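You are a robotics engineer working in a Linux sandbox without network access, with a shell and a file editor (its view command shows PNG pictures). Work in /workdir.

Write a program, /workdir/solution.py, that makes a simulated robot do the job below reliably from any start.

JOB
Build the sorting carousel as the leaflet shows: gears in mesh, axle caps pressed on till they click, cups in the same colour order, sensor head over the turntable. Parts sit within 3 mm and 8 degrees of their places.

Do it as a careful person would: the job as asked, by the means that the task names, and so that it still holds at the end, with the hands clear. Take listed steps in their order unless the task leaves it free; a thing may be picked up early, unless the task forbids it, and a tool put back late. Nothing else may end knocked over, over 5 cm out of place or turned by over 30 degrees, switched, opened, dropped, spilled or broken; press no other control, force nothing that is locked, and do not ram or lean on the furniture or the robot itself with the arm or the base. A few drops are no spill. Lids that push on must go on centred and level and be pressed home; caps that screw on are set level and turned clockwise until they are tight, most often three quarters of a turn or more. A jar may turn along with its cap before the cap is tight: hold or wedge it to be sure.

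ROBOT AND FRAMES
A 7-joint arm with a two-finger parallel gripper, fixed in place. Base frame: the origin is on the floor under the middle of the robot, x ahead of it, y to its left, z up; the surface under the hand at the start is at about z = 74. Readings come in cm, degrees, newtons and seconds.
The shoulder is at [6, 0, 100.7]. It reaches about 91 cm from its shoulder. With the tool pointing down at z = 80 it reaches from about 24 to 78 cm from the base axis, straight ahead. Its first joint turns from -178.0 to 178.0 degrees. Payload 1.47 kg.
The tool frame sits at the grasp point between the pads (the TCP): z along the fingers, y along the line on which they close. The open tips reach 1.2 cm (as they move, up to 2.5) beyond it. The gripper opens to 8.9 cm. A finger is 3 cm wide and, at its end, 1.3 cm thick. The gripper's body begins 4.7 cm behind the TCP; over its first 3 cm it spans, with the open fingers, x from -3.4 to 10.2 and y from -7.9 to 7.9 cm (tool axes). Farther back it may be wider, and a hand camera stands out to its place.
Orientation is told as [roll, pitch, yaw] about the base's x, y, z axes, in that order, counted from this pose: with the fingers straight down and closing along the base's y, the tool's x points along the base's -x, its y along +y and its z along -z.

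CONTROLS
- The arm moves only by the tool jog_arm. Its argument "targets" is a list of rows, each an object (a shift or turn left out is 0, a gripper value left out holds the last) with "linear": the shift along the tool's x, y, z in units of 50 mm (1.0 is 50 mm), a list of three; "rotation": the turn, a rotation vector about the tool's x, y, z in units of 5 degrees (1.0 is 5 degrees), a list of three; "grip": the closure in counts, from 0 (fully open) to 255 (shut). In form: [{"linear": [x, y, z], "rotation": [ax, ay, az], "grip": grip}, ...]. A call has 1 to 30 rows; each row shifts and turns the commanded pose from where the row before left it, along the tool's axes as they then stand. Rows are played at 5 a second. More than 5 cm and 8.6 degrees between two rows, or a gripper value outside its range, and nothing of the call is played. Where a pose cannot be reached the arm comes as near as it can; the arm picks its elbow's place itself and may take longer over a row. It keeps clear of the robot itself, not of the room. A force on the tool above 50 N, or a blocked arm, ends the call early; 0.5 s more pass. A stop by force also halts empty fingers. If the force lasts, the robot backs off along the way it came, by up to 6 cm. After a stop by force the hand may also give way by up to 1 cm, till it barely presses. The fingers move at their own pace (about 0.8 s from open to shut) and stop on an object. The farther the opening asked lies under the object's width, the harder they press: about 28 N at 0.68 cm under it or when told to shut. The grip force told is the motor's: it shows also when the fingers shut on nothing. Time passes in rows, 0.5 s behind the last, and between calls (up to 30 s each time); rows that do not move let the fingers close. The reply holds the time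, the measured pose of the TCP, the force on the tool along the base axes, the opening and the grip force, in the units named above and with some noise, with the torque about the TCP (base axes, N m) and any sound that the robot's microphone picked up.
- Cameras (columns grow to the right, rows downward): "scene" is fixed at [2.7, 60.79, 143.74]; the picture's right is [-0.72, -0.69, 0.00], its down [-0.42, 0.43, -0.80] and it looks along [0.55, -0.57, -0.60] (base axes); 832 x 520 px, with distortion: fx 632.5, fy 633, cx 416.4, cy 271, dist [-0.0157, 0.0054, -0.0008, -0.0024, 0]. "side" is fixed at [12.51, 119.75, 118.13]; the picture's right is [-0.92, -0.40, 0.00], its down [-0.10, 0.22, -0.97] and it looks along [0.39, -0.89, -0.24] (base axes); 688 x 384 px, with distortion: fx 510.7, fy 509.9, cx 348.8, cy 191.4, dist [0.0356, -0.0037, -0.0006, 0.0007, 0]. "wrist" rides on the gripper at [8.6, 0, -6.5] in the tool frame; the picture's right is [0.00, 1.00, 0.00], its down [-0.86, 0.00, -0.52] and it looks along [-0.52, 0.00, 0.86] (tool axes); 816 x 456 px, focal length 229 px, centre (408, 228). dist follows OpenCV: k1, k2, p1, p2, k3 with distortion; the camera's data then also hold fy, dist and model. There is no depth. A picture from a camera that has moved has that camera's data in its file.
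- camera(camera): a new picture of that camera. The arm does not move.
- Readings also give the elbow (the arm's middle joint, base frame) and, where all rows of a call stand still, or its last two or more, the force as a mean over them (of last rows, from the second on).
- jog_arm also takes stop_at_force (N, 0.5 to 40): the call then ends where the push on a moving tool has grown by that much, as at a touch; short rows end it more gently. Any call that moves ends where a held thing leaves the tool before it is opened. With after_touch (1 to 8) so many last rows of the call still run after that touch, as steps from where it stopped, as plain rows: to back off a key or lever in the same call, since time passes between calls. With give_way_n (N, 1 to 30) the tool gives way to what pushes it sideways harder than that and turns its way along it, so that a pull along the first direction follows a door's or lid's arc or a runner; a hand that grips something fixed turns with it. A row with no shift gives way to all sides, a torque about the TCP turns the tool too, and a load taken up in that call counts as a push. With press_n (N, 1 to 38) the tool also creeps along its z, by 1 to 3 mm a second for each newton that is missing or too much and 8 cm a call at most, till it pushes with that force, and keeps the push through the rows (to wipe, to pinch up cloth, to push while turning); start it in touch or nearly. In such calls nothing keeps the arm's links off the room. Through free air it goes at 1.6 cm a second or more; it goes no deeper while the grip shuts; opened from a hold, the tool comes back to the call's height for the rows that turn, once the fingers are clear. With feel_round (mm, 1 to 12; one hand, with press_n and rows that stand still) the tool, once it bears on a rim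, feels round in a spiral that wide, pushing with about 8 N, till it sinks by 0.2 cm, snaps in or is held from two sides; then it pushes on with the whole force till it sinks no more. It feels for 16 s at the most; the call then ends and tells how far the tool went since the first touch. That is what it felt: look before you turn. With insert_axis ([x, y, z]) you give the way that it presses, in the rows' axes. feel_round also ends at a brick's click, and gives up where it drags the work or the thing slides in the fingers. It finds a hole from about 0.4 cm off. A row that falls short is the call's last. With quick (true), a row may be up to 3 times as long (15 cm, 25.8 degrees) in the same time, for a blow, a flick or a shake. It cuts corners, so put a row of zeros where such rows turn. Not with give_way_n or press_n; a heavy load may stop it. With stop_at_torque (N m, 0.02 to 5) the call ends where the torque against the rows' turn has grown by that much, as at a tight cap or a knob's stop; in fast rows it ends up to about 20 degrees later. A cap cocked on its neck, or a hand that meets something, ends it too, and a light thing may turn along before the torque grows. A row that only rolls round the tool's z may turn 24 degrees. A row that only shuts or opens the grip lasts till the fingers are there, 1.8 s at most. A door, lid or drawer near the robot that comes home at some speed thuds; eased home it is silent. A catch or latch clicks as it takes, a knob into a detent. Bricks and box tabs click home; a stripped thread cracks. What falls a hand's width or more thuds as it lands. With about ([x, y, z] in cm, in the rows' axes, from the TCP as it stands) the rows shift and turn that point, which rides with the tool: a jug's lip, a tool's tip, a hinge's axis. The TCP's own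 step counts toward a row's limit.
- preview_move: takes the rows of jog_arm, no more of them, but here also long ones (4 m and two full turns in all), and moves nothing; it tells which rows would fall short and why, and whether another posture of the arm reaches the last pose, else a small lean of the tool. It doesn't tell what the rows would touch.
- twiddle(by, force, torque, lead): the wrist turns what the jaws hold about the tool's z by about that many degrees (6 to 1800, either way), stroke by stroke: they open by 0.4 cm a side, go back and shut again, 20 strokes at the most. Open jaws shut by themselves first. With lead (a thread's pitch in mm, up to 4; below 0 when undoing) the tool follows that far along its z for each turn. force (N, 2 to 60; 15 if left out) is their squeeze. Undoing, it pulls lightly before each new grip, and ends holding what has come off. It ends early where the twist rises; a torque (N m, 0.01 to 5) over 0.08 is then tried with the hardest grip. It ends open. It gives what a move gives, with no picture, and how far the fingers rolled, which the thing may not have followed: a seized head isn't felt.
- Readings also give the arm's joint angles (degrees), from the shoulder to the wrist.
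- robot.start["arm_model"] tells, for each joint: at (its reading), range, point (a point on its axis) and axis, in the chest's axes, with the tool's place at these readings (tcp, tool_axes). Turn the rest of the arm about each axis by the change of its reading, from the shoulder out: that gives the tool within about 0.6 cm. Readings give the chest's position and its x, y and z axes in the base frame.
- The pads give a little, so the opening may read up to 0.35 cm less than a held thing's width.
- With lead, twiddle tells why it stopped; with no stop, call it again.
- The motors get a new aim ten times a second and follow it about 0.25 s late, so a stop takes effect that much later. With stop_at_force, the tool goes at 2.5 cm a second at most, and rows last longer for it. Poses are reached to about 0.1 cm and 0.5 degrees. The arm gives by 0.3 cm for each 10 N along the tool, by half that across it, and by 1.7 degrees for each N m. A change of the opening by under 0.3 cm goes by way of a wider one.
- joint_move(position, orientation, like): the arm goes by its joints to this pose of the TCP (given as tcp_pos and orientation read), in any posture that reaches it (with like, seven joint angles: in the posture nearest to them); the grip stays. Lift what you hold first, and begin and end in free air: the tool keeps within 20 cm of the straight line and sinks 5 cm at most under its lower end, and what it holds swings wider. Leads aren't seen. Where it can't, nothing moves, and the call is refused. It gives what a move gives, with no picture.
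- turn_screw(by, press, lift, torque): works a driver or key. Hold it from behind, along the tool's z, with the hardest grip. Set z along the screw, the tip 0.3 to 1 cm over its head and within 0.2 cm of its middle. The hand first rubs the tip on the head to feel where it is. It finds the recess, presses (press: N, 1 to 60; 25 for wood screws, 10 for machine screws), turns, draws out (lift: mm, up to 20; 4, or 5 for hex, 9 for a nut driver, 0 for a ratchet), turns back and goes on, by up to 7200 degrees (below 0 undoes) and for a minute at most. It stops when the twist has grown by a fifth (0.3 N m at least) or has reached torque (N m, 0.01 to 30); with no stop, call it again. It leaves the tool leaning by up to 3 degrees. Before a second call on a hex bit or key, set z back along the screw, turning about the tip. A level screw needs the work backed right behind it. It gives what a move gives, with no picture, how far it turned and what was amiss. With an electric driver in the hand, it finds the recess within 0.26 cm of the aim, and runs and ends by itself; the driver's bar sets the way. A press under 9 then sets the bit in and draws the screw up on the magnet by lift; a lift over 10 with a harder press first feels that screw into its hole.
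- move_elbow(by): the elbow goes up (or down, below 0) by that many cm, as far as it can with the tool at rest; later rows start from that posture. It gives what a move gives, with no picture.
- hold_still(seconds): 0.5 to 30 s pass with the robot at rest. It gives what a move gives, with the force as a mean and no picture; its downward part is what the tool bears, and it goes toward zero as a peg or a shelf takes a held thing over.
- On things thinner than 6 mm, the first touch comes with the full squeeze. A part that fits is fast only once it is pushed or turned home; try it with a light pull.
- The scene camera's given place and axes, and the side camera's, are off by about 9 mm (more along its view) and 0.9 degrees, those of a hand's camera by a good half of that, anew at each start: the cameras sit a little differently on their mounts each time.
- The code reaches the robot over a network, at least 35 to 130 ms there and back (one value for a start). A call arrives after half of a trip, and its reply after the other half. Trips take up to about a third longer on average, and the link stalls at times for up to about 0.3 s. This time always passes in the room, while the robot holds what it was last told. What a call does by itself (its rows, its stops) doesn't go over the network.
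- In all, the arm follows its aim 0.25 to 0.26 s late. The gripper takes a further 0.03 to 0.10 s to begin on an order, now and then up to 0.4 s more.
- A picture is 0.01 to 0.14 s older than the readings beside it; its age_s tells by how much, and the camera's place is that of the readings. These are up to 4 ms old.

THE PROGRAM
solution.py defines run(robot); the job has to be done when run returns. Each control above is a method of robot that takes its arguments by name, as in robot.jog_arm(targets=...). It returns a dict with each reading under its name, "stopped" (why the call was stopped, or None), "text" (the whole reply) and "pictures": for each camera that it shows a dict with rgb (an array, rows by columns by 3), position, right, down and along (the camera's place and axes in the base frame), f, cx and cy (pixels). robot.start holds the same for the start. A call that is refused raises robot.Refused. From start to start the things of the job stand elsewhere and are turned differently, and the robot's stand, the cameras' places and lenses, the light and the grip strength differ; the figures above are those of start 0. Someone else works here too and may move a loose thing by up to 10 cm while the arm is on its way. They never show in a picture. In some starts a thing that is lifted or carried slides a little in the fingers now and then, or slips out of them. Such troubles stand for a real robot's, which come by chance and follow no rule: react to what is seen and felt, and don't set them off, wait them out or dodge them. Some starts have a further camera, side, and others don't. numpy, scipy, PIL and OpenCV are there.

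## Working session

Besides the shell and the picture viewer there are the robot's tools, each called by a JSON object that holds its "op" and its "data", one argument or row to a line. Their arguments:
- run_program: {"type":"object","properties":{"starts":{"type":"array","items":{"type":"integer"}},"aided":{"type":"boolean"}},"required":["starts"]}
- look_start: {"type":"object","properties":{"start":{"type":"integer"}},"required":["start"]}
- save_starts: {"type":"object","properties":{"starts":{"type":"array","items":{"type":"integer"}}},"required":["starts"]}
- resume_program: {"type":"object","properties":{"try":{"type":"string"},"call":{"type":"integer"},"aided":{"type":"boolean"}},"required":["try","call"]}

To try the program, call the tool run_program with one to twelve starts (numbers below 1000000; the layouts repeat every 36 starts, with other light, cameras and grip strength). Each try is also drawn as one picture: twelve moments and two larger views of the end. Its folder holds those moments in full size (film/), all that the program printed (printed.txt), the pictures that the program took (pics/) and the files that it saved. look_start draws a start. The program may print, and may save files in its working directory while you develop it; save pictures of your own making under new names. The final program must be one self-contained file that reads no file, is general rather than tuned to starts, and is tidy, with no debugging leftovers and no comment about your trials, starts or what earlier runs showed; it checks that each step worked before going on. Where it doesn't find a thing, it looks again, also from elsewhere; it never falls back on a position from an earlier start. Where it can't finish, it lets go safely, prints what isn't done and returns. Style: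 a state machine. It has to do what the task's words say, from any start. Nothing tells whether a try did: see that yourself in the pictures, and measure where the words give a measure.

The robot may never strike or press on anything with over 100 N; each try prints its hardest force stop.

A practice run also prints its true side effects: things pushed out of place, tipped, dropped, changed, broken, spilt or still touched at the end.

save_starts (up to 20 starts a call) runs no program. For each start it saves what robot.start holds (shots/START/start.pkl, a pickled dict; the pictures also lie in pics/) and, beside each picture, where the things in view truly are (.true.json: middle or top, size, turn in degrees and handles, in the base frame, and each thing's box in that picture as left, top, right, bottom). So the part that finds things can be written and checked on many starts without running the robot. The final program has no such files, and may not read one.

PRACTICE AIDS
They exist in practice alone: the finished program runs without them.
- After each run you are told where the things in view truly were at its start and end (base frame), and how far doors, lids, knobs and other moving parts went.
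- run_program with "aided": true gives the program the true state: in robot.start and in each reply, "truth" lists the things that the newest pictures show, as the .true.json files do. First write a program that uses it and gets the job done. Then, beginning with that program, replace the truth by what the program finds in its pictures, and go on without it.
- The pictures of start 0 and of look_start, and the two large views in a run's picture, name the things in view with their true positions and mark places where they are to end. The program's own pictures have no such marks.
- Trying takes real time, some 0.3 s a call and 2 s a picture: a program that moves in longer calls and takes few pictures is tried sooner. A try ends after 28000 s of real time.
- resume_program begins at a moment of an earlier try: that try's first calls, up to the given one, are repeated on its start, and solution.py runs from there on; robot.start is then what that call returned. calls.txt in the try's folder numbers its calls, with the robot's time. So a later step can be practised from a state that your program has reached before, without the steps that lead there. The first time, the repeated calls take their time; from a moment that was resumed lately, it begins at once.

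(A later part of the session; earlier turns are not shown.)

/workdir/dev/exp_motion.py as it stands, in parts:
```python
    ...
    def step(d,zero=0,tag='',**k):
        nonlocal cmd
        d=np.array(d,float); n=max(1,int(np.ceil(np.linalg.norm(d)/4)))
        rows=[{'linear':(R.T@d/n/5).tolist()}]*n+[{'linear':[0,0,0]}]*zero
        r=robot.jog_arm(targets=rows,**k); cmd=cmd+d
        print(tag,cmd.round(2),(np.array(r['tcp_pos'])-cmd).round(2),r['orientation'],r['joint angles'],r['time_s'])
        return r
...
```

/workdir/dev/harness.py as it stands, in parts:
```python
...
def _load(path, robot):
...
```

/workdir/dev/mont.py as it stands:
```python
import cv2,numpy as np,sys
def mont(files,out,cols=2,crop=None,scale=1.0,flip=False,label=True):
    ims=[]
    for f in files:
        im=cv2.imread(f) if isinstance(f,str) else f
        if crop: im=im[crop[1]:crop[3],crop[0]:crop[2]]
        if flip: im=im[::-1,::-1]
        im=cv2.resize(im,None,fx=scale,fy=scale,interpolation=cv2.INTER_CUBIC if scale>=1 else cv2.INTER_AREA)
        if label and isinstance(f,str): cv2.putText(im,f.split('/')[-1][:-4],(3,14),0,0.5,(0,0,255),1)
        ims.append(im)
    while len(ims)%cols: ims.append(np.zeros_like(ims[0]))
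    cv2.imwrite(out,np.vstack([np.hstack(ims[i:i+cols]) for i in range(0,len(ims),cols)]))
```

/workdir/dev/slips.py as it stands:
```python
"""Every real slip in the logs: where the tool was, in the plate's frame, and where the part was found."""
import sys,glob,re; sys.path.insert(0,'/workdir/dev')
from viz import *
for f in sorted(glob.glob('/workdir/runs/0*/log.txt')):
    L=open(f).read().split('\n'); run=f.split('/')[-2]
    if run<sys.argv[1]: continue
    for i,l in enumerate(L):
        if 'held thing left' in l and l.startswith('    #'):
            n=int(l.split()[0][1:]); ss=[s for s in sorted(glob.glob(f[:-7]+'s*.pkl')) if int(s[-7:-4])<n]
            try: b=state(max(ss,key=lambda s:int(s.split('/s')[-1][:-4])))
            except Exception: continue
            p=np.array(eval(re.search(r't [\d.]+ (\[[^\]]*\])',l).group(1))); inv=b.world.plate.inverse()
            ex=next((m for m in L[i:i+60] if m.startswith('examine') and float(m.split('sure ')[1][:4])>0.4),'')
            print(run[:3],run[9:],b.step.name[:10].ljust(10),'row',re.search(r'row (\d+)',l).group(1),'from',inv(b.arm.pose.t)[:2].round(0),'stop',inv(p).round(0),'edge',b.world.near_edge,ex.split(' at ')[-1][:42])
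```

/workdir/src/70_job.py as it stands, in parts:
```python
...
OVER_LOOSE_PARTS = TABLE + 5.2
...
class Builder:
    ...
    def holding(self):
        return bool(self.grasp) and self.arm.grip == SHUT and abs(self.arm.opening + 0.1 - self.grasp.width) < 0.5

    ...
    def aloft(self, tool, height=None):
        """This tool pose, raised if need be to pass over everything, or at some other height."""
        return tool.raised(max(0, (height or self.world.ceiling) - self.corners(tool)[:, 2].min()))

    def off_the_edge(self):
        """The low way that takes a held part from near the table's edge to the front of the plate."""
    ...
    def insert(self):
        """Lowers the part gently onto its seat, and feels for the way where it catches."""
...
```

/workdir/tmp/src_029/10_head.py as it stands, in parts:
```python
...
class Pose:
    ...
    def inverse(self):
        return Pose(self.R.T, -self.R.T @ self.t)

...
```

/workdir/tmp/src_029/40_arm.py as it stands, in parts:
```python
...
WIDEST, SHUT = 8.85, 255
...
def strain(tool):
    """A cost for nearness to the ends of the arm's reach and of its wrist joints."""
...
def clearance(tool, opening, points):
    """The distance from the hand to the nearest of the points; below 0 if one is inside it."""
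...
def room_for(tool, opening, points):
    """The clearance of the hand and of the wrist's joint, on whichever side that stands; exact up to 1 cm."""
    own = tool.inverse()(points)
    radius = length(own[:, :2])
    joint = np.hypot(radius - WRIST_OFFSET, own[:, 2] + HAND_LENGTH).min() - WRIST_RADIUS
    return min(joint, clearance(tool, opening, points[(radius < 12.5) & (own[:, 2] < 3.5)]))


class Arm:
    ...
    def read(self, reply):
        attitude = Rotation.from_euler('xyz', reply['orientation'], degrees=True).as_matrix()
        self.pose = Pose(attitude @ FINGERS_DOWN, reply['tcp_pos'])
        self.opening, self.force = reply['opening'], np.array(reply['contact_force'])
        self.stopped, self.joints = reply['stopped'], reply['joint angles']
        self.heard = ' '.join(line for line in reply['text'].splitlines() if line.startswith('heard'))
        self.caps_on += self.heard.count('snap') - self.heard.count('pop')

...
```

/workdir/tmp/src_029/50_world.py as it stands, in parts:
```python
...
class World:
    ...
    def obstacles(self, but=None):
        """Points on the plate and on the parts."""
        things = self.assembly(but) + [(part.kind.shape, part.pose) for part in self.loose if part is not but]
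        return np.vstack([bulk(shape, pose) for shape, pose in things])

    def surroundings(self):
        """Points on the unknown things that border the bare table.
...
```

```bash
cd /workdir && cat > dev/inward.py <<'E'
"""The inward leg on every recorded carry: reach, room, and where it ends."""
import sys,glob; sys.path.insert(0,'/workdir/dev')
from viz import *
rows=[]
for R in sorted(glob.glob('/workdir/runs/03*')+glob.glob('/workdir/runs/029*')+glob.glob('/workdir/runs/02[56]*')):
    L=open(R+'/log.txt').read().split('\n') if glob.glob(R+'/log.txt') else []
    for l in L:
        if not l.startswith('pick ['): continue
        n=int(l.split('->')[1].split()[0])
        try: b,name,_=S._load(f'{R}/s{n:03d}.pkl',None)
        except Exception: continue
        if not b.holding(): continue
        way=b.off_the_edge(); inv=b.world.plate.inverse()
        if not way: rows.append((R[14:],b.step.name,inv(b.arm.aim.t)[1],None)); continue
        low=b.aloft(b.arm.aim,OVER_LOOSE_PARTS); flat=[p for p in way if abs(p.t[2]-low.t[2])<0.01]
        obs=b.world.obstacles(); walls=b.world.surroundings()
        st=max(strain(p) for p in flat+[b.aloft(way[-1])]); st0=max(strain(b.arm.aim),strain(b.aloft(b.arm.aim)))
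        hand=min(room_for(p,b.grasp.width,obs) for p in flat)
        part=min(cKDTree(obs).query((p@b.grasp.tool.inverse())(b.step.kind.shape.corners))[0].min() for p in flat)
        wall=min(clearance(p,WIDEST/2,walls) for p in flat); w0=clearance(b.arm.aim,WIDEST/2,walls)
        rows.append((R[14:],b.step.name,inv(b.arm.aim.t)[1],inv(way[-1].t)[1],st,st0,hand,part,wall,w0))
legs=[r for r in rows if r[3] is not None]
print(len(rows),len(legs))
f=lambda r:' '.join(f'{x:.1f}' if isinstance(x,float) else str(x) for x in r)
print('nearest edge without leg'); [print('  ',f(r)) for r in sorted((r for r in rows if r[3] is None),key=lambda r:r[2])[:6]]
print('ends nearest edge'); [print('  ',f(r)) for r in sorted(legs,key=lambda r:r[3])[:6]]
print('strain'); [print('  ',f(r)) for r in sorted(legs,key=lambda r:r[5]-r[4])[:6]]
print('hand'); [print('  ',f(r)) for r in sorted(legs,key=lambda r:r[6])[:3]]
print('part'); [print('  ',f(r)) for r in sorted(legs,key=lambda r:r[7])[:3]]
print('wall'); [print('  ',f(r)) for r in sorted(legs,key=lambda r:r[8])[:4]]
print('median end',np.median([r[3] for r in legs]))
E
python dev/inward.py
```

```text
404 185
nearest edge without leg
   029_start42 mast -15.0 None
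   030_start51 red cup -14.4 None
   030_start61 bush for the large gear -14.1 None
   029_start40 cap for the large gear -13.9 None
   029_start49 bush for the small gear -13.6 None
   030_start55 cap for the large gear -13.4 None
ends nearest edge
   029_start46 mast -19.0 -15.5 0.3 0.4 6.9 5.4 20.4 20.4
   029_start44 mast -23.3 -15.0 0.1 0.2 4.6 7.4 25.8 27.6
   030_start56 mast -23.9 -14.9 0.0 0.1 11.3 5.9 19.1 19.0
   029_start40 mast -22.4 -14.4 0.4 0.6 4.3 7.3 24.8 32.3
   030_start53 mast -24.4 -14.1 0.0 0.0 5.9 4.9 23.1 23.1
   030_start60 mast -20.7 -14.0 0.2 0.4 4.6 4.3 26.5 26.8
strain
   030_start54 sensor head -19.0 -10.6 0.4 0.0 26.9 23.5 4.5 4.5
   030_start56 bush for the pinion -17.6 -10.4 0.3 0.1 23.6 4.5 1.0 1.0
   030_start61 bush for the pinion -22.1 -11.5 0.1 0.0 23.2 4.2 3.1 3.1
   029_start43 bush for the medium gear -21.8 -12.4 0.0 0.0 21.6 3.8 17.1 17.1
   029_start42 bush for the pinion -20.1 -12.4 0.0 0.0 24.4 3.8 5.5 5.6
   030_start60 yellow cup -17.9 -11.5 0.0 0.0 28.3 22.3 4.2 4.2
hand
   030_start59 yellow cup -16.3 -10.4 0.0 0.0 2.3 2.2 21.0 24.6
   029_start43 green cup -12.6 -10.4 0.0 0.0 2.3 2.5 21.0 21.0
   030_start54 red cup -14.1 -10.4 0.0 0.0 2.4 2.7 20.1 21.5
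part
   030_start56 bush for the small gear -19.0 -13.3 0.0 0.0 7.7 1.4 26.9 31.1
   029_start49 blue cup -13.8 -10.5 0.0 0.0 2.5 1.9 21.0 22.2
   030_start53 green cup -13.5 -10.5 0.0 0.0 2.5 1.9 21.1 21.9
wall
   030_start56 bush for the pinion -17.6 -10.4 0.3 0.1 23.6 4.5 1.0 1.0
   029_start40 crank -18.2 -12.6 0.0 0.0 25.6 13.9 1.5 1.5
   030_start61 bush for the pinion -22.1 -11.5 0.1 0.0 23.2 4.2 3.1 3.1
   029_start40 green cup -19.4 -13.1 0.0 0.0 25.4 5.1 3.1 3.1
median end -12.951901158678815
```

{"op": "run_program", "data": {
  "starts": [50,53,41,47,62,63,72,73,74,75,76,77]
}}

```text
start 50: the program ran to its end; ended at 930 s after 392 calls; force stops 0; side effects: none; picture: runs/031_start50/film.png
truly, at the start (base frame, cm): large gear middle [58.8, -13.8, 75.9], turned 154.0 degrees; medium gear middle [75.9, -40.8, 74.5], turned 67.0 degrees; small gear middle [59.5, -27.1, 74.5], turned 12.0 degrees; pinion middle [48.1, -24.2, 75.9], turned -52.0 degrees; brass bush middle [50.3, 11.3, 74.7], turned 105.0 degrees; brass bush middle [49.3, -35.3, 74.7], turned 127.0 degrees; brass bush middle [60.1, -4.2, 74.7], turned 150.0 degrees; brass bush middle [46.4, -14.7, 74.7], turned -34.0 degrees; turntable middle [82.5, 26.1, 75.5], turned -56.0 degrees; red sorting cup middle [54.6, 17.5, 75.2], turned -72.0 degrees; green sorting cup middle [58.4, 7.1, 75.2], turned -123.0 degrees; blue sorting cup middle [67.7, 15.5, 75.2], turned -13.0 degrees; yellow sorting cup middle [55.1, 26.6, 75.2], turned -73.0 degrees; crank handle middle [56.2, -47.3, 75.8], turned -66.0 degrees; square mast middle [60.2, -37.6, 74.7], turned 28.0 degrees; sensor head middle [69.8, -24.8, 75.2], turned -74.0 degrees
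truly, at the end (base frame, cm): large gear middle [71.0, -1.8, 78.3], turned 0.0 degrees; medium gear middle [69.0, -8.0, 76.9], turned 178.0 degrees; small gear middle [72.0, -11.4, 76.9], turned -27.0 degrees; pinion middle [70.3, -14.7, 78.3], turned 176.0 degrees; brass bush middle [69.0, -8.0, 75.7], turned 133.0 degrees; brass bush middle [72.0, -11.4, 75.7], turned 142.0 degrees; brass bush middle [71.0, -1.8, 75.7], turned -145.0 degrees; brass bush middle [70.2, -14.7, 75.7], turned -48.0 degrees; turntable middle [71.0, -1.8, 80.8], turned -89.0 degrees; red sorting cup middle [74.2, -4.8, 81.0], turned 19.0 degrees; green sorting cup middle [74.0, 1.3, 81.0], turned 119.0 degrees; blue sorting cup middle [68.0, 1.2, 81.0], turned -70.0 degrees; yellow sorting cup middle [68.1, -4.9, 81.0], turned -58.0 degrees; crank handle middle [68.8, -14.6, 81.1], turned 176.0 degrees; square mast middle [71.0, 6.6, 80.1], turned 180.0 degrees; sensor head middle [71.0, 4.3, 84.5], turned -90.0 degrees
bush for the medium gear: nothing of the right width is between the fingers
pinion: the arm did not get there (stopped in row 11: the held thing left the tool; the commanded pose is now the measured one)
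The carousel is built.
real 1507 calls 391

start 53: the program ran to its end; ended at 852 s after 367 calls; force stops 0; side effects: none; picture: runs/031_start53/film.png
truly, at the start (base frame, cm): large gear middle [66.6, -24.9, 75.9], turned 25.0 degrees; medium gear middle [64.6, -36.1, 74.5], turned -14.0 degrees; small gear middle [54.5, -44.8, 74.5], turned 110.0 degrees; pinion middle [41.5, -40.2, 75.9], turned 102.0 degrees; brass bush middle [72.4, -15.4, 74.7], turned 54.0 degrees; brass bush middle [38.7, 22.4, 74.7], turned -29.0 degrees; brass bush middle [47.9, -6.7, 74.7], turned -95.0 degrees; brass bush middle [50.1, -38.9, 74.7], turned -93.0 degrees; turntable middle [68.8, 25.7, 75.5], turned 107.0 degrees; red sorting cup middle [40.4, 9.3, 75.2], turned -5.0 degrees; green sorting cup middle [47.6, 0.1, 75.2], turned 56.0 degrees; blue sorting cup middle [46.7, 11.6, 75.2], turned -10.0 degrees; yellow sorting cup middle [42.5, 35.5, 75.2], turned -86.0 degrees; crank handle middle [41.2, -10.9, 75.8], turned -143.0 degrees; square mast middle [36.5, -30.6, 74.7], turned -1.0 degrees; sensor head middle [54.6, -28.8, 75.2], turned 136.0 degrees
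truly, at the end (base frame, cm): large gear middle [61.0, -1.8, 78.3], turned 90.0 degrees; medium gear middle [59.0, -8.0, 76.9], turned -92.0 degrees; small gear middle [62.0, -11.3, 76.9], turned 86.0 degrees; pinion middle [60.3, -14.7, 78.3], turned 175.0 degrees; brass bush middle [61.0, -1.8, 75.7], turned 8.0 degrees; brass bush middle [62.0, -11.4, 75.7], turned -75.0 degrees; brass bush middle [59.0, -8.0, 75.7], turned -131.0 degrees; brass bush middle [60.2, -14.7, 75.7], turned -95.0 degrees; turntable middle [61.0, -1.8, 80.8], turned 180.0 degrees; red sorting cup middle [64.1, -4.9, 81.0], turned -95.0 degrees; green sorting cup middle [64.1, 1.2, 81.0], turned 101.0 degrees; blue sorting cup middle [58.0, 1.2, 81.0], turned -71.0 degrees; yellow sorting cup middle [58.0, -4.8, 81.0], turned -87.0 degrees; crank handle middle [58.8, -14.6, 81.1], turned 175.0 degrees; square mast middle [61.0, 6.7, 80.1], turned -180.0 degrees; sensor head middle [61.0, 4.3, 84.5], turned -90.0 degrees
blue cup: the arm did not get there (stopped in row 15: the held thing left the tool; the commanded pose is now the measured one)
The carousel is built.
real 1366 calls 366

start 41: the program ran to its end; ended at 810 s after 369 calls; force stops 0; side effects: none; picture: runs/031_start41/film.png
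truly, at the start (base frame, cm): large gear middle [74.0, 16.0, 75.9], turned -65.0 degrees; medium gear middle [77.8, -0.6, 74.5], turned 8.0 degrees; small gear middle [69.0, 5.1, 74.5], turned -41.0 degrees; pinion middle [44.8, 22.2, 75.9], turned 175.0 degrees; brass bush middle [31.7, 49.6, 74.7], turned -86.0 degrees; brass bush middle [27.6, 33.8, 74.7], turned -12.0 degrees; brass bush middle [18.9, 39.9, 74.7], turned -92.0 degrees; brass bush middle [38.0, 45.7, 74.7], turned -17.0 degrees; turntable middle [40.0, 63.9, 75.5], turned -63.0 degrees; red sorting cup middle [27.4, 41.9, 75.2], turned -52.0 degrees; green sorting cup middle [45.8, 50.8, 75.2], turned 58.0 degrees; blue sorting cup middle [20.0, 56.5, 75.2], turned -144.0 degrees; yellow sorting cup middle [29.5, 26.9, 75.2], turned 146.0 degrees; crank handle middle [68.6, -11.9, 75.8], turned 89.0 degrees; square mast middle [59.8, 4.9, 74.7], turned 24.0 degrees; sensor head middle [84.6, 5.1, 75.2], turned 152.0 degrees
truly, at the end (base frame, cm): large gear middle [51.5, 34.8, 78.3], turned -43.0 degrees; medium gear middle [54.4, 29.0, 76.9], turned -52.0 degrees; small gear middle [58.9, 28.7, 76.9], turned 90.0 degrees; pinion middle [60.0, 25.2, 78.3], turned -143.0 degrees; brass bush middle [60.1, 25.2, 75.7], turned -115.0 degrees; brass bush middle [54.5, 29.0, 75.7], turned -83.0 degrees; brass bush middle [58.9, 28.7, 75.7], turned -138.0 degrees; brass bush middle [51.5, 34.8, 75.7], turned -63.0 degrees; turntable middle [51.5, 34.8, 80.8], turned -45.0 degrees; red sorting cup middle [55.8, 34.8, 81.0], turned -98.0 degrees; green sorting cup middle [51.5, 39.1, 81.0], turned 104.0 degrees; blue sorting cup middle [47.2, 34.8, 81.0], turned 172.0 degrees; yellow sorting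 cup middle [51.5, 30.6, 81.0], turned -168.0 degrees; crank handle middle [58.9, 24.3, 81.1], turned -143.0 degrees; square mast middle [45.5, 40.8, 80.1], turned -135.0 degrees; sensor head middle [47.2, 39.1, 84.5], turned -45.0 degrees
The carousel is built.
real 1307 calls 368

start 47: the program ran to its end; ended at 797 s after 340 calls; force stops 0; side effects: none; picture: runs/031_start47/film.png
truly, at the start (base frame, cm): large gear middle [70.0, -13.7, 75.9], turned 136.0 degrees; medium gear middle [72.6, -24.8, 74.5], turned -110.0 degrees; small gear middle [48.0, -31.3, 74.5], turned 77.0 degrees; pinion middle [51.9, -17.4, 75.9], turned -170.0 degrees; brass bush middle [44.4, 10.5, 74.7], turned -46.0 degrees; brass bush middle [48.3, 26.0, 74.7], turned 20.0 degrees; brass bush middle [48.5, -12.0, 74.7], turned -145.0 degrees; brass bush middle [56.9, -8.5, 74.7], turned 139.0 degrees; turntable middle [69.9, 34.5, 75.5], turned -161.0 degrees; red sorting cup middle [50.4, 37.4, 75.2], turned 80.0 degrees; green sorting cup middle [53.3, 10.4, 75.2], turned 159.0 degrees; blue sorting cup middle [41.8, 26.9, 75.2], turned 51.0 degrees; yellow sorting cup middle [50.3, 49.5, 75.2], turned 114.0 degrees; crank handle middle [45.7, 20.1, 75.8], turned 151.0 degrees; square mast middle [47.1, -3.1, 74.7], turned 12.0 degrees; sensor head middle [55.7, -29.5, 75.2], turned 114.0 degrees
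truly, at the end (base frame, cm): large gear middle [66.0, 13.2, 78.3], turned -1.0 degrees; medium gear middle [64.0, 7.0, 76.9], turned 161.0 degrees; small gear middle [67.0, 3.6, 76.9], turned 40.0 degrees; pinion middle [65.2, 0.3, 78.3], turned -4.0 degrees; brass bush middle [65.2, 0.3, 75.7], turned -74.0 degrees; brass bush middle [67.0, 3.6, 75.7], turned 6.0 degrees; brass bush middle [64.0, 7.0, 75.7], turned 54.0 degrees; brass bush middle [66.0, 13.1, 75.7], turned -151.0 degrees; turntable middle [66.0, 13.2, 80.8], turned 89.0 degrees; red sorting cup middle [69.0, 10.1, 81.0], turned -12.0 degrees; green sorting cup middle [69.2, 16.2, 81.0], turned -172.0 degrees; blue sorting cup middle [63.1, 16.2, 81.0], turned -39.0 degrees; yellow sorting cup middle [63.0, 10.3, 81.0], turned 144.0 degrees; crank handle middle [63.8, 0.4, 81.1], turned 176.0 degrees; square mast middle [66.0, 21.6, 80.1], turned 0.0 degrees; sensor head middle [66.0, 19.3, 84.5], turned -90.0 degrees
The carousel is built.
real 1290 calls 339

start 62: the program ran to its end; ended at 814 s after 360 calls; force stops 0; side effects: none; picture: runs/031_start62/film.png
truly, at the start (base frame, cm): large gear middle [72.6, -16.7, 75.9], turned -100.0 degrees; medium gear middle [67.8, -27.8, 74.5], turned 67.0 degrees; small gear middle [56.1, -29.1, 74.5], turned 75.0 degrees; pinion middle [72.5, -40.1, 75.9], turned 41.0 degrees; brass bush middle [47.1, 23.5, 74.7], turned -116.0 degrees; brass bush middle [49.3, -16.4, 74.7], turned -69.0 degrees; brass bush middle [51.2, 13.6, 74.7], turned 71.0 degrees; brass bush middle [77.8, 10.0, 74.7], turned 152.0 degrees; turntable middle [68.5, 37.1, 75.5], turned 54.0 degrees; red sorting cup middle [47.8, 41.7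, 75.2], turned 11.0 degrees; green sorting cup middle [44.1, 13.4, 75.2], turned -57.0 degrees; blue sorting cup middle [44.5, 28.8, 75.2], turned 167.0 degrees; yellow sorting cup middle [54.0, 26.2, 75.2], turned -158.0 degrees; crank handle middle [49.6, 3.0, 75.8], turned 120.0 degrees; square mast middle [43.6, -11.3, 74.7], turned -9.0 degrees; sensor head middle [56.1, -39.5, 75.2], turned -140.0 degrees
truly, at the end (base frame, cm): large gear middle [66.0, 8.2, 78.3], turned 91.0 degrees; medium gear middle [64.0, 2.0, 76.9], turned -2.0 degrees; small gear middle [67.0, -1.4, 76.9], turned 19.0 degrees; pinion middle [65.2, -4.7, 78.3], turned 174.0 degrees; brass bush middle [65.2, -4.7, 75.7], turned -162.0 degrees; brass bush middle [67.0, -1.4, 75.7], turned -117.0 degrees; brass bush middle [64.0, 2.0, 75.7], turned -16.0 degrees; brass bush middle [66.0, 8.2, 75.7], turned -156.0 degrees; turntable middle [66.0, 8.2, 80.8], turned 1.0 degrees; red sorting cup middle [69.1, 5.1, 81.0], turned -78.0 degrees; green sorting cup middle [69.1, 11.3, 81.0], turned -27.0 degrees; blue sorting cup middle [63.0, 11.2, 81.0], turned 92.0 degrees; yellow sorting cup middle [63.1, 5.1, 81.0], turned -142.0 degrees; crank handle middle [63.8, -4.5, 81.1], turned 174.0 degrees; square mast middle [66.0, 16.6, 80.1], turned 180.0 degrees; sensor head middle [66.0, 14.3, 84.5], turned -90.0 degrees
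The carousel is built.
real 1297 calls 359

start 63: the program ran to its end; ended at 844 s after 397 calls; force stops 0; side effects: none; picture: runs/031_start63/film.png
truly, at the start (base frame, cm): large gear middle [65.0, -13.7, 75.9], turned 147.0 degrees; medium gear middle [67.0, -28.8, 74.5], turned -112.0 degrees; small gear middle [56.1, -25.1, 74.5], turned -178.0 degrees; pinion middle [53.2, -12.6, 75.9], turned -39.0 degrees; brass bush middle [45.4, -18.1, 74.7], turned -50.0 degrees; brass bush middle [47.0, 11.1, 74.7], turned -163.0 degrees; brass bush middle [51.0, 18.0, 74.7], turned -51.0 degrees; brass bush middle [41.5, -31.5, 74.7], turned 119.0 degrees; turntable middle [62.6, 37.3, 75.5], turned -133.0 degrees; red sorting cup middle [46.8, 44.0, 75.2], turned -63.0 degrees; green sorting cup middle [39.0, 22.2, 75.2], turned 16.0 degrees; blue sorting cup middle [49.6, 6.1, 75.2], turned 167.0 degrees; yellow sorting cup middle [48.5, 27.9, 75.2], turned 144.0 degrees; crank handle middle [40.2, -2.1, 75.8], turned 39.0 degrees; square mast middle [40.0, -16.4, 74.7], turned -13.0 degrees; sensor head middle [48.6, -36.3, 75.2], turned 73.0 degrees
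truly, at the end (base frame, cm): large gear middle [61.0, 13.2, 78.3], turned 1.0 degrees; medium gear middle [59.0, 7.0, 76.9], turned 176.0 degrees; small gear middle [62.0, 3.6, 76.9], turned 156.0 degrees; pinion middle [60.3, 0.3, 78.3], turned -7.0 degrees; brass bush middle [62.0, 3.6, 75.7], turned -24.0 degrees; brass bush middle [59.0, 7.0, 75.7], turned 157.0 degrees; brass bush middle [61.0, 13.2, 75.7], turned -110.0 degrees; brass bush middle [60.3, 0.3, 75.7], turned 163.0 degrees; turntable middle [61.0, 13.2, 80.8], turned -178.0 degrees; red sorting cup middle [64.2, 10.2, 81.0], turned -154.0 degrees; green sorting cup middle [64.0, 16.4, 81.0], turned 48.0 degrees; blue sorting cup middle [57.9, 16.1, 81.0], turned 110.0 degrees; yellow sorting cup middle [58.1, 10.1, 81.0], turned 161.0 degrees; crank handle middle [58.9, 0.5, 81.1], turned 173.0 degrees; square mast middle [61.0, 21.6, 80.1], turned 180.0 degrees; sensor head middle [61.0, 19.3, 84.5], turned -90.0 degrees
The carousel is built.
real 1313 calls 396

start 72: the program ran to its end; ended at 783 s after 349 calls; force stops 0; side effects: none; picture: runs/031_start72/film.png
truly, at the start (base frame, cm): large gear middle [63.1, -28.8, 75.9], turned -1.0 degrees; medium gear middle [73.4, -34.4, 74.5], turned -95.0 degrees; small gear middle [46.6, -9.2, 74.5], turned -72.0 degrees; pinion middle [65.9, -38.1, 75.9], turned -69.0 degrees; brass bush middle [54.5, -29.3, 74.7], turned 117.0 degrees; brass bush middle [79.8, 10.5, 74.7], turned 117.0 degrees; brass bush middle [72.9, -23.3, 74.7], turned 71.0 degrees; brass bush middle [76.6, -18.4, 74.7], turned -8.0 degrees; turntable middle [75.1, 31.9, 75.5], turned -71.0 degrees; red sorting cup middle [46.9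, 35.0, 75.2], turned 2.0 degrees; green sorting cup middle [44.1, 21.8, 75.2], turned 76.0 degrees; blue sorting cup middle [53.8, 19.9, 75.2], turned -96.0 degrees; yellow sorting cup middle [59.1, 28.8, 75.2], turned 43.0 degrees; crank handle middle [44.7, -19.2, 75.8], turned 55.0 degrees; square mast middle [48.4, -31.9, 74.7], turned -7.0 degrees; sensor head middle [54.8, -40.2, 75.2], turned 61.0 degrees
truly, at the end (base frame, cm): large gear middle [66.0, 3.2, 78.3], turned -179.0 degrees; medium gear middle [64.0, -3.0, 76.9], turned 15.0 degrees; small gear middle [67.0, -6.4, 76.9], turned 42.0 degrees; pinion middle [65.3, -9.7, 78.3], turned -5.0 degrees; brass bush middle [65.3, -9.7, 75.7], turned 147.0 degrees; brass bush middle [64.0, -3.0, 75.7], turned 136.0 degrees; brass bush middle [67.0, -6.4, 75.7], turned -44.0 degrees; brass bush middle [66.0, 3.2, 75.7], turned 0.0 degrees; turntable middle [66.0, 3.2, 80.8], turned -179.0 degrees; red sorting cup middle [69.1, 0.2, 81.0], turned -89.0 degrees; green sorting cup middle [69.0, 6.2, 81.0], turned 108.0 degrees; blue sorting cup middle [63.0, 6.1, 81.0], turned -169.0 degrees; yellow sorting cup middle [63.0, 0.1, 81.0], turned 58.0 degrees; crank handle middle [63.8, -9.6, 81.1], turned 175.0 degrees; square mast middle [66.0, 11.7, 80.1], turned -180.0 degrees; sensor head middle [66.0, 9.3, 84.5], turned -90.0 degrees
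The carousel is built.
real 1275 calls 348

start 73: the program ran to its end; ended at 867 s after 374 calls; force stops 0; side effects: none; picture: runs/031_start73/film.png
truly, at the start (base frame, cm): large gear middle [70.1, -31.3, 75.9], turned 8.0 degrees; medium gear middle [70.9, -43.5, 74.5], turned -9.0 degrees; small gear middle [69.5, -52.8, 74.5], turned 66.0 degrees; pinion middle [48.8, -26.5, 75.9], turned 167.0 degrees; brass bush middle [54.0, -18.7, 74.7], turned -81.0 degrees; brass bush middle [60.5, -30.3, 74.7], turned 168.0 degrees; brass bush middle [58.2, -34.5, 74.7], turned -58.0 degrees; brass bush middle [57.7, 13.8, 74.7], turned 4.0 degrees; turntable middle [75.8, 21.4, 75.5], turned 31.0 degrees; red sorting cup middle [47.2, 24.2, 75.2], turned 137.0 degrees; green sorting cup middle [50.6, -13.3, 75.2], turned 118.0 degrees; blue sorting cup middle [40.7, 7.9, 75.2], turned 7.0 degrees; yellow sorting cup middle [50.2, 7.9, 75.2], turned 31.0 degrees; crank handle middle [59.8, -48.4, 75.8], turned -155.0 degrees; square mast middle [49.9, -36.2, 74.7], turned -8.0 degrees; sensor head middle [51.0, -47.4, 75.2], turned 65.0 degrees
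truly, at the end (base frame, cm): large gear middle [66.0, -6.8, 78.3], turned 0.0 degrees; medium gear middle [64.0, -13.0, 76.9], turned 105.0 degrees; small gear middle [67.0, -16.4, 76.9], turned 18.0 degrees; pinion middle [65.2, -19.7, 78.3], turned 176.0 degrees; turntable middle [66.0, -6.8, 80.8], turned 0.0 degrees; red sorting cup middle [69.0, -9.8, 81.0], turned 47.0 degrees; green sorting cup middle [69.1, -3.8, 81.0], turned 28.0 degrees; blue sorting cup middle [63.0, -3.7, 81.0], turned -53.0 degrees; yellow sorting cup middle [63.0, -9.8, 81.0], turned 60.0 degrees; crank handle middle [63.8, -19.7, 81.1], turned 176.0 degrees; square mast middle [66.0, 1.7, 80.1], turned -180.0 degrees; sensor head middle [66.0, -0.7, 84.5], turned -90.0 degrees; axle cap middle [66.0, -6.8, 83.2], turned 139.0 degrees; axle cap middle [65.2, -19.7, 81.3], turned 56.0 degrees; axle cap middle [67.0, -16.4, 78.3], turned 108.0 degrees; axle cap middle [64.0, -13.0, 78.3], turned -41.0 degrees
The carousel is built.
real 1359 calls 373

start 74: the program ran to its end; ended at 821 s after 353 calls; force stops 0; side effects: none; picture: runs/031_start74/film.png
truly, at the start (base frame, cm): large gear middle [60.7, -30.8, 75.9], turned 108.0 degrees; medium gear middle [59.9, -45.5, 74.5], turned 43.0 degrees; small gear middle [50.3, -50.0, 74.5], turned -3.0 degrees; pinion middle [38.6, -44.8, 75.9], turned 29.0 degrees; brass bush middle [50.8, 2.0, 74.7], turned 77.0 degrees; brass bush middle [64.9, 16.0, 74.7], turned -87.0 degrees; brass bush middle [40.2, -14.3, 74.7], turned 132.0 degrees; brass bush middle [43.7, -20.7, 74.7], turned -17.0 degrees; turntable middle [55.6, 29.8, 75.5], turned -53.0 degrees; red sorting cup middle [71.5, 20.0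, 75.2], turned 4.0 degrees; green sorting cup middle [45.7, -4.2, 75.2], turned -39.0 degrees; blue sorting cup middle [40.7, 16.9, 75.2], turned 177.0 degrees; yellow sorting cup middle [41.0, 35.3, 75.2], turned -73.0 degrees; crank handle middle [70.1, -18.5, 75.8], turned -85.0 degrees; square mast middle [48.6, -20.8, 74.7], turned 7.0 degrees; sensor head middle [46.2, -35.5, 75.2], turned 49.0 degrees
truly, at the end (base frame, cm): large gear middle [61.0, -1.8, 78.3], turned -180.0 degrees; medium gear middle [58.9, -8.0, 76.9], turned -20.0 degrees; small gear middle [62.0, -11.4, 76.9], turned -49.0 degrees; pinion middle [60.2, -14.7, 78.3], turned -5.0 degrees; brass bush middle [61.0, -1.8, 75.7], turned 12.0 degrees; brass bush middle [59.0, -8.0, 75.7], turned -126.0 degrees; brass bush middle [60.2, -14.7, 75.7], turned 126.0 degrees; brass bush middle [62.0, -11.4, 75.7], turned -3.0 degrees; turntable middle [61.0, -1.8, 80.8], turned 0.0 degrees; red sorting cup middle [64.1, -4.9, 81.0], turned -64.0 degrees; green sorting cup middle [64.1, 1.2, 81.0], turned -9.0 degrees; blue sorting cup middle [58.0, 1.2, 81.0], turned 102.0 degrees; yellow sorting cup middle [58.0, -4.8, 81.0], turned -110.0 degrees; crank handle middle [58.8, -14.6, 81.1], turned 175.0 degrees; square mast middle [61.0, 6.7, 80.1], turned 180.0 degrees; sensor head middle [61.0, 4.4, 84.5], turned -90.0 degrees
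red cup: the arm did not get there (stopped in row 13: the held thing left the tool; the commanded pose is now the measured one)
The carousel is built.
real 1364 calls 352

start 75: the program ran to its end; ended at 854 s after 361 calls; force stops 0; side effects: none; picture: runs/031_start75/film.png
truly, at the start (base frame, cm): large gear middle [65.9, -31.7, 75.9], turned -150.0 degrees; medium gear middle [54.8, -35.7, 74.5], turned 31.0 degrees; small gear middle [37.4, -50.1, 74.5], turned 66.0 degrees; pinion middle [46.6, -32.0, 75.9], turned -3.0 degrees; brass bush middle [48.6, -15.7, 74.7], turned -151.0 degrees; brass bush middle [70.1, -0.8, 74.7], turned -103.0 degrees; brass bush middle [50.8, -24.4, 74.7], turned -174.0 degrees; brass bush middle [54.6, 16.8, 74.7], turned 44.0 degrees; turntable middle [65.8, 15.4, 75.5], turned -91.0 degrees; red sorting cup middle [42.4, 12.4, 75.2], turned 2.0 degrees; green sorting cup middle [38.2, -10.0, 75.2], turned 150.0 degrees; blue sorting cup middle [51.4, 27.0, 75.2], turned -88.0 degrees; yellow sorting cup middle [49.9, 7.6, 75.2], turned -44.0 degrees; crank handle middle [45.7, -49.1, 75.8], turned -58.0 degrees; square mast middle [36.6, -25.9, 74.7], turned -6.0 degrees; sensor head middle [44.5, -41.0, 75.2], turned 140.0 degrees
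truly, at the end (base frame, cm): large gear middle [61.0, -6.8, 78.3], turned -89.0 degrees; medium gear middle [59.0, -13.1, 76.9], turned -38.0 degrees; small gear middle [62.0, -16.4, 76.9], turned 63.0 degrees; pinion middle [60.2, -19.7, 78.3], turned -5.0 degrees; brass bush middle [62.0, -16.4, 75.7], turned -154.0 degrees; brass bush middle [61.0, -6.8, 75.7], turned 166.0 degrees; brass bush middle [59.0, -13.0, 75.7], turned -116.0 degrees; brass bush middle [60.2, -19.7, 75.7], turned -11.0 degrees; turntable middle [61.0, -6.8, 80.8], turned -179.0 degrees; red sorting cup middle [64.1, -9.8, 81.0], turned -98.0 degrees; green sorting cup middle [64.0, -3.7, 81.0], turned 61.0 degrees; blue sorting cup middle [58.0, -3.9, 81.0], turned -170.0 degrees; yellow sorting cup middle [58.0, -10.0, 81.0], turned -14.0 degrees; crank handle middle [58.8, -19.6, 81.1], turned 175.0 degrees; square mast middle [61.0, 1.7, 80.1], turned 180.0 degrees; sensor head middle [61.0, -0.6, 84.5], turned -90.0 degrees
cap for the pinion: the part has slid too far in the fingers
The carousel is built.
real 1342 calls 360

start 76: the program ran to its end; ended at 850 s after 377 calls; force stops 0; side effects: none; picture: runs/031_start76/film.png
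truly, at the start (base frame, cm): large gear middle [70.9, -17.8, 75.9], turned 125.0 degrees; medium gear middle [59.4, -38.4, 74.5], turned -139.0 degrees; small gear middle [51.0, -15.0, 74.5], turned -49.0 degrees; pinion middle [65.7, -28.7, 75.9], turned 23.0 degrees; brass bush middle [54.6, -6.8, 74.7], turned 9.0 degrees; brass bush middle [49.2, 4.3, 74.7], turned 104.0 degrees; brass bush middle [52.0, -21.3, 74.7], turned 0.0 degrees; brass bush middle [44.6, -2.9, 74.7], turned 28.0 degrees; turntable middle [65.6, 29.4, 75.5], turned 1.0 degrees; red sorting cup middle [47.9, 14.0, 75.2], turned -71.0 degrees; green sorting cup middle [46.5, 43.3, 75.2], turned 119.0 degrees; blue sorting cup middle [45.9, 34.5, 75.2], turned -22.0 degrees; yellow sorting cup middle [52.9, 25.4, 75.2], turned -102.0 degrees; crank handle middle [47.9, -40.1, 75.8], turned -57.0 degrees; square mast middle [43.5, -14.6, 74.7], turned -4.0 degrees; sensor head middle [60.2, -19.2, 75.2], turned 100.0 degrees
truly, at the end (base frame, cm): large gear middle [66.0, 8.2, 78.3], turned 179.0 degrees; medium gear middle [64.0, 2.0, 76.9], turned 124.0 degrees; small gear middle [67.0, -1.4, 76.9], turned -94.0 degrees; pinion middle [65.2, -4.7, 78.3], turned 175.0 degrees; brass bush middle [66.0, 8.2, 75.7], turned 90.0 degrees; brass bush middle [64.0, 2.0, 75.7], turned 25.0 degrees; brass bush middle [65.2, -4.7, 75.7], turned 25.0 degrees; brass bush middle [67.0, -1.4, 75.7], turned 53.0 degrees; turntable middle [66.0, 8.2, 80.8], turned -91.0 degrees; red sorting cup middle [69.0, 5.0, 81.0], turned -162.0 degrees; green sorting cup middle [69.1, 11.1, 81.0], turned 133.0 degrees; blue sorting cup middle [63.0, 11.3, 81.0], turned -112.0 degrees; yellow sorting cup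 middle [62.9, 5.2, 81.0], turned -87.0 degrees; crank handle middle [63.8, -4.5, 81.1], turned 175.0 degrees; square mast middle [66.0, 16.6, 80.1], turned 180.0 degrees; sensor head middle [66.0, 14.3, 84.5], turned -90.0 degrees
bush for the small gear: nothing of the right width is between the fingers
The carousel is built.
real 1354 calls 376

start 77: the program ran to its end; ended at 805 s after 360 calls; force stops 0; side effects: none; picture: runs/031_start77/film.png
truly, at the start (base frame, cm): large gear middle [74.0, 16.0, 75.9], turned -65.0 degrees; medium gear middle [77.8, -0.6, 74.5], turned 8.0 degrees; small gear middle [69.0, 5.1, 74.5], turned -41.0 degrees; pinion middle [44.8, 22.2, 75.9], turned 175.0 degrees; brass bush middle [31.7, 49.6, 74.7], turned -86.0 degrees; brass bush middle [27.6, 33.8, 74.7], turned -12.0 degrees; brass bush middle [18.9, 39.9, 74.7], turned -92.0 degrees; brass bush middle [38.0, 45.7, 74.7], turned -17.0 degrees; turntable middle [40.0, 63.9, 75.5], turned -63.0 degrees; red sorting cup middle [27.4, 41.9, 75.2], turned -52.0 degrees; green sorting cup middle [45.8, 50.8, 75.2], turned 58.0 degrees; blue sorting cup middle [20.0, 56.5, 75.2], turned -144.0 degrees; yellow sorting cup middle [29.5, 26.9, 75.2], turned 146.0 degrees; crank handle middle [68.6, -11.9, 75.8], turned 89.0 degrees; square mast middle [59.8, 4.9, 74.7], turned 24.0 degrees; sensor head middle [84.6, 5.1, 75.2], turned 152.0 degrees
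truly, at the end (base frame, cm): large gear middle [51.5, 34.8, 78.3], turned -45.0 degrees; medium gear middle [54.4, 29.0, 76.9], turned -47.0 degrees; small gear middle [58.9, 28.8, 76.9], turned -71.0 degrees; pinion middle [60.1, 25.2, 78.3], turned -139.0 degrees; brass bush middle [59.0, 28.8, 75.7], turned -120.0 degrees; brass bush middle [54.4, 29.0, 75.7], turned 153.0 degrees; brass bush middle [60.0, 25.1, 75.7], turned -138.0 degrees; brass bush middle [51.5, 34.8, 75.7], turned 70.0 degrees; turntable middle [51.5, 34.8, 80.8], turned -43.0 degrees; red sorting cup middle [55.8, 34.9, 81.0], turned -97.0 degrees; green sorting cup middle [51.4, 39.1, 81.0], turned 105.0 degrees; blue sorting cup middle [47.2, 34.7, 81.0], turned 172.0 degrees; yellow sorting cup middle [51.6, 30.6, 81.0], turned -168.0 degrees; crank handle middle [59.0, 24.3, 81.1], turned -139.0 degrees; square mast middle [45.5, 40.8, 80.1], turned -135.0 degrees; sensor head middle [47.2, 39.1, 84.5], turned -45.0 degrees
The carousel is built.
real 1292 calls 359
```

```bash
cd /workdir; cp -r src tmp/src_031; grep -l -E "leant|heard: .*pop" runs/031_*/log.txt; python dev/slips.py 031 | cut -c1-200; dev/sum.sh $(cd runs; ls -d 031_*) 2>/dev/null | grep -E '^==|!!|FEEL' | cut -c1-220 | head -40; cat dev/last.py; python dev/last.py $(cd runs; ls -d 031_*)
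```

```text
031 50 pinion     row 11 from [ 19. -23.] stop [ 13. -11.  12.] edge -27.0 [ 16.52 -19.07   1.9 ] askew 0 low 0.00
031 53 blue cup   row 15 from [-17. -14.] stop [-14. -10.  15.] edge -27.0 [-15.47 -11.09   1.19] askew 0 low 0.00
031 74 red cup    row 13 from [-25.  10.] stop [-16.   8.  15.] edge -27.0 [-24.23  10.89   1.19] askew 0 low 0.00
== 031_start41
== 031_start47
== 031_start50
bush medium: A0.90/c0.94/l0 !!nothing of the right width is between th!! E#56 0.82/a0/z0.00 A0.88/c0.96/l0 C#64 c0.76 0.76/0.80 g0.10 K#71 [0.82 0.69 0.46]
pinion: I0.92,0.88 A0.75/c0.19/l0 C#157 c0.06 / !!the arm did not get there (stopped in ro!! E#170 0.79/a0/z0.00 I0.90,0.89 A0.80/c0.19/l0 C#179 c0.08 0.81/0.87 g-0.01 K#185 [0.79 0.79 0.4]
== 031_start53
crank: I0.80 A0.85/c0.72/l0 C#207 c0.41 0.73/0.73 FEEL g-0.00 K#217 [0.66 0.62 0.42]
blue cup: I0.73 A0.84/c0.91/l0 C#294 c0.92 / !!the arm did not get there (stopped in ro!! E#305 0.78/a0/z0.00 I0.72 A0.83/c0.91/l0 C#314 c0.55 0.72/0.72 g-0.12 K#320 [0.77 0.77 0.26]
== 031_start62
== 031_start63
large: A0.83/c0.13/l0 C#99 c0.00 0.73/0.74 FEEL g-0.01 K#107 [0.85 0.84 0.22]
== 031_start72
crank: I0.74 A0.88/c0.72/l0 C#205 c0.41 0.84/0.72 FEEL g0.05 K#215 [0.75 0.73 0.31]
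== 031_start73
== 031_start74
red cup: I0.80 A0.79/c0.92/l0 C#248 c0.68 / !!the arm did not get there (stopped in ro!! E#259 0.72/a0/z0.00 I0.82 A0.79/c0.92/l0 C#268 c0.55 0.62/0.71 g0.03 K#277 [0.86 0.86 0.26]
== 031_start75
small: I0.93 A0.94/c2.90/l10 C#118 c2.39 0.87/0.88 FEEL g-0.02 K#126 [0.96 0.96 0.31]
crank: I0.83 A0.85/c0.72/l0 C#198 c0.46 0.61/0.65 FEEL g0.01 K#208 [0.69 0.64 0.4]
cap pinion: A1.00/c0.86/l0 C#234 c0.92 0.07/0.96 C#234 c35.67 / !!the part has slid too far in the fingers!! <put_down240> E#248 0.97/a0/z0.00 A1.00/c0.86/l0 C#256 c0.87 0.92/0.95 g0.10 s-0.04 K#267 [0.26 0.19 0.33]
== 031_start76
bush small: A0.93/c0.94/l0 !!nothing of the right width is between th!! E#68 0.92/a0/z0.00 A0.77/c0.96/l0 C#76 c0.83 0.74/0.80 g0.19 K#82 [0.83 0.5 0.38]
== 031_start77
import sys,glob,cv2,numpy as np
sys.path.insert(0,'dev')
from mont import mont
ims=[]
for r in sys.argv[1:]:
    f=sorted(glob.glob(f'runs/{r}/pics/*wrist.png'))[-1]
    im=cv2.imread(f)[30:260,200:580]
    im=np.clip(255*(im/255.)**0.7,0,255).astype(np.uint8)
    im=cv2.resize(im,None,fx=2,fy=2,interpolation=cv2.INTER_CUBIC)
    cv2.putText(im,r,(5,18),0,0.6,(0,0,255),2)
    ims.append(im)
mont(ims,'tmp/a.png',cols=2)
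```

```bash
cd /workdir && for r in 50 76; do grep -B8 -A14 "TROUBLE nothing" runs/031_start$r/log.txt | grep -vE "camera off" | cut -c1-170 | grep -E "^(approach|pick|examine|TROUBLE|scan)|jog" | head -14; echo; done
```

```text
    #37 jog_ 12  t 117.7 [50.2, 11.47, 81.69] err [-0.02  0.16 -0.01] F [0.9, 0.4, -0.1] o 3.21 j37 53.7 -58.6 1.3s 
approach [bush for the medium gear] ->38 cpu 5.2 [50.25 11.35 74.69] yaw -0.0 sure 0.90 cost 0.94 lean 0 twist -76
    #39 jog_ 4  t 122.3 [50.36, 11.35, 80.7] err [ 0.11 -0.    0.1 ] F [-0.4, 0.4, 0.2] o 3.21 j37 52.0 -57.4 1.2s 
    #40 jog_ 10 {'stop_at_force': 8} t 124.9 [50.29, 11.35, 76.66] err [ 0.04 -0.   -0.04] F [-0.5, 0.3, -0.4] o 3.21 j37 46.7 -51.4 0.8s 
    #41 jog_ 1  t 126.1 [50.3, 11.35, 76.66] err [ 0.02  0.   -0.02] F [0.3, -0.9, 0.1] o 0.01 j37 46.7 -51.4 0.7s mean force: [-0.14, 0.14, 0.01]
pick [bush for the medium gear] ->41 cpu 0.0 
TROUBLE nothing of the right width is between the fingers
    #42 jog_ 1  t 127.5 [50.3, 11.35, 76.66] err [ 0.02  0.   -0.02] F [-0.4, -0.8, -0.2] o 2.51 j37 46.7 -51.4 0.5s mean force: [0.07, -0.01, 0.06]
    #43 jog_ 7  t 129.5 [50.25, 11.31, 87.12] err [-0.03 -0.04  0.02] F [0.0, -0.6, 0.0] o 2.51 j37 62.1 -66.6 0.7s 
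    #44 jog_ 1  t 130.8 [50.2, 11.3, 87.12] err [-0.06 -0.03  0.01] F [-0.4, 0.1, -0.5] o 8.89 j37 62.2 -66.8 0.5s mean force: [-0.03, 0.12, -0.21]
    #45 jog_ 19  t 135.9 [45.51, 12.99, 87.06] err [-0.01 -0.07 -0.04] F [-0.2, -0.8, 0.2] o 8.89 j37 56.6 35.6 1.5s 
scan [bush for the medium gear] ->46 cpu 0.9 
    #47 jog_ 3  t 138.0 [45.58, 13.13, 87.04] err [ 0.01  0.02 -0.06] F [-1.3, 1.0, 0.1] o 8.89 j37 56.8 36.0 0.6s 
scan [bush for the medium gear] ->48 cpu 0.8 

    #52 jog_ 13  t 152.6 [51.86, -21.24, 81.73] err [-0.08  0.06  0.03] F [-0.5, -1.0, 0.4] o 3.17 j37 6.5 21.8 1.6s 
approach [bush for the small gear] ->53 cpu 6.5 [ 52.02 -21.3   74.69] yaw 0.0 sure 0.93 cost 0.94 lean 0 twist 20
    #54 jog_ 4  t 158.6 [51.97, -21.31, 80.57] err [-0.05 -0.01 -0.03] F [-0.3, 0.7, 0.2] o 3.17 j37 6.3 21.9 1.9s 
    #55 jog_ 10 {'stop_at_force': 8} t 161.3 [52.08, -21.33, 76.6] err [ 0.06 -0.03 -0.1 ] F [0.2, 0.5, 0.3] o 3.17 j37 5.3 23.0 0.9s 
    #56 jog_ 2  t 162.3 [51.97, -21.28, 76.71] err [-0.05  0.02  0.01] F [0.4, -0.7, 0.1] o 3.17 j37 5.3 23.0 0.8s 
    #57 jog_ 1  t 163.5 [51.97, -21.28, 76.7] err [-0.02  0.   -0.  ] F [0.1, 0.8, 0.8] o 0.01 j37 5.3 23.0 0.7s mean force: [-0.18, 0.23, 0.0]
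pick [bush for the small gear] ->57 cpu 0.0 
TROUBLE nothing of the right width is between the fingers
    #58 jog_ 1  t 164.7 [51.97, -21.28, 76.7] err [-0.02  0.   -0.  ] F [0.1, 0.4, 0.0] o 2.48 j37 5.3 23.0 0.5s mean force: [0.11, 0.18, 0.25]
    #59 jog_ 7  t 166.7 [52.0, -21.21, 87.14] err [0.01 0.07 0.04] F [-0.5, 0.3, -0.1] o 2.48 j37 5.7 21.5 0.7s 
    #60 jog_ 1  t 168.2 [52.01, -21.22, 87.03] err [ 0.01  0.03 -0.09] F [0.4, -0.3, -0.7] o 8.86 j37 5.7 21.5 0.5s mean force: [-0.11, -0.04, -0.03]
    #61 jog_ 5  t 170.4 [49.55, -16.89, 87.13] err [0.06 0.01 0.03] F [-0.9, -0.6, 0.6] o 8.86 j37 5.7 39.4 1.0s 
scan [bush for the small gear] ->62 cpu 1.0 0.89[ 44.6 -27.3  74.8]
scan [bush for the small gear] ->62 cpu 0.0 0.89[ 44.6 -27.3  74.8]
```

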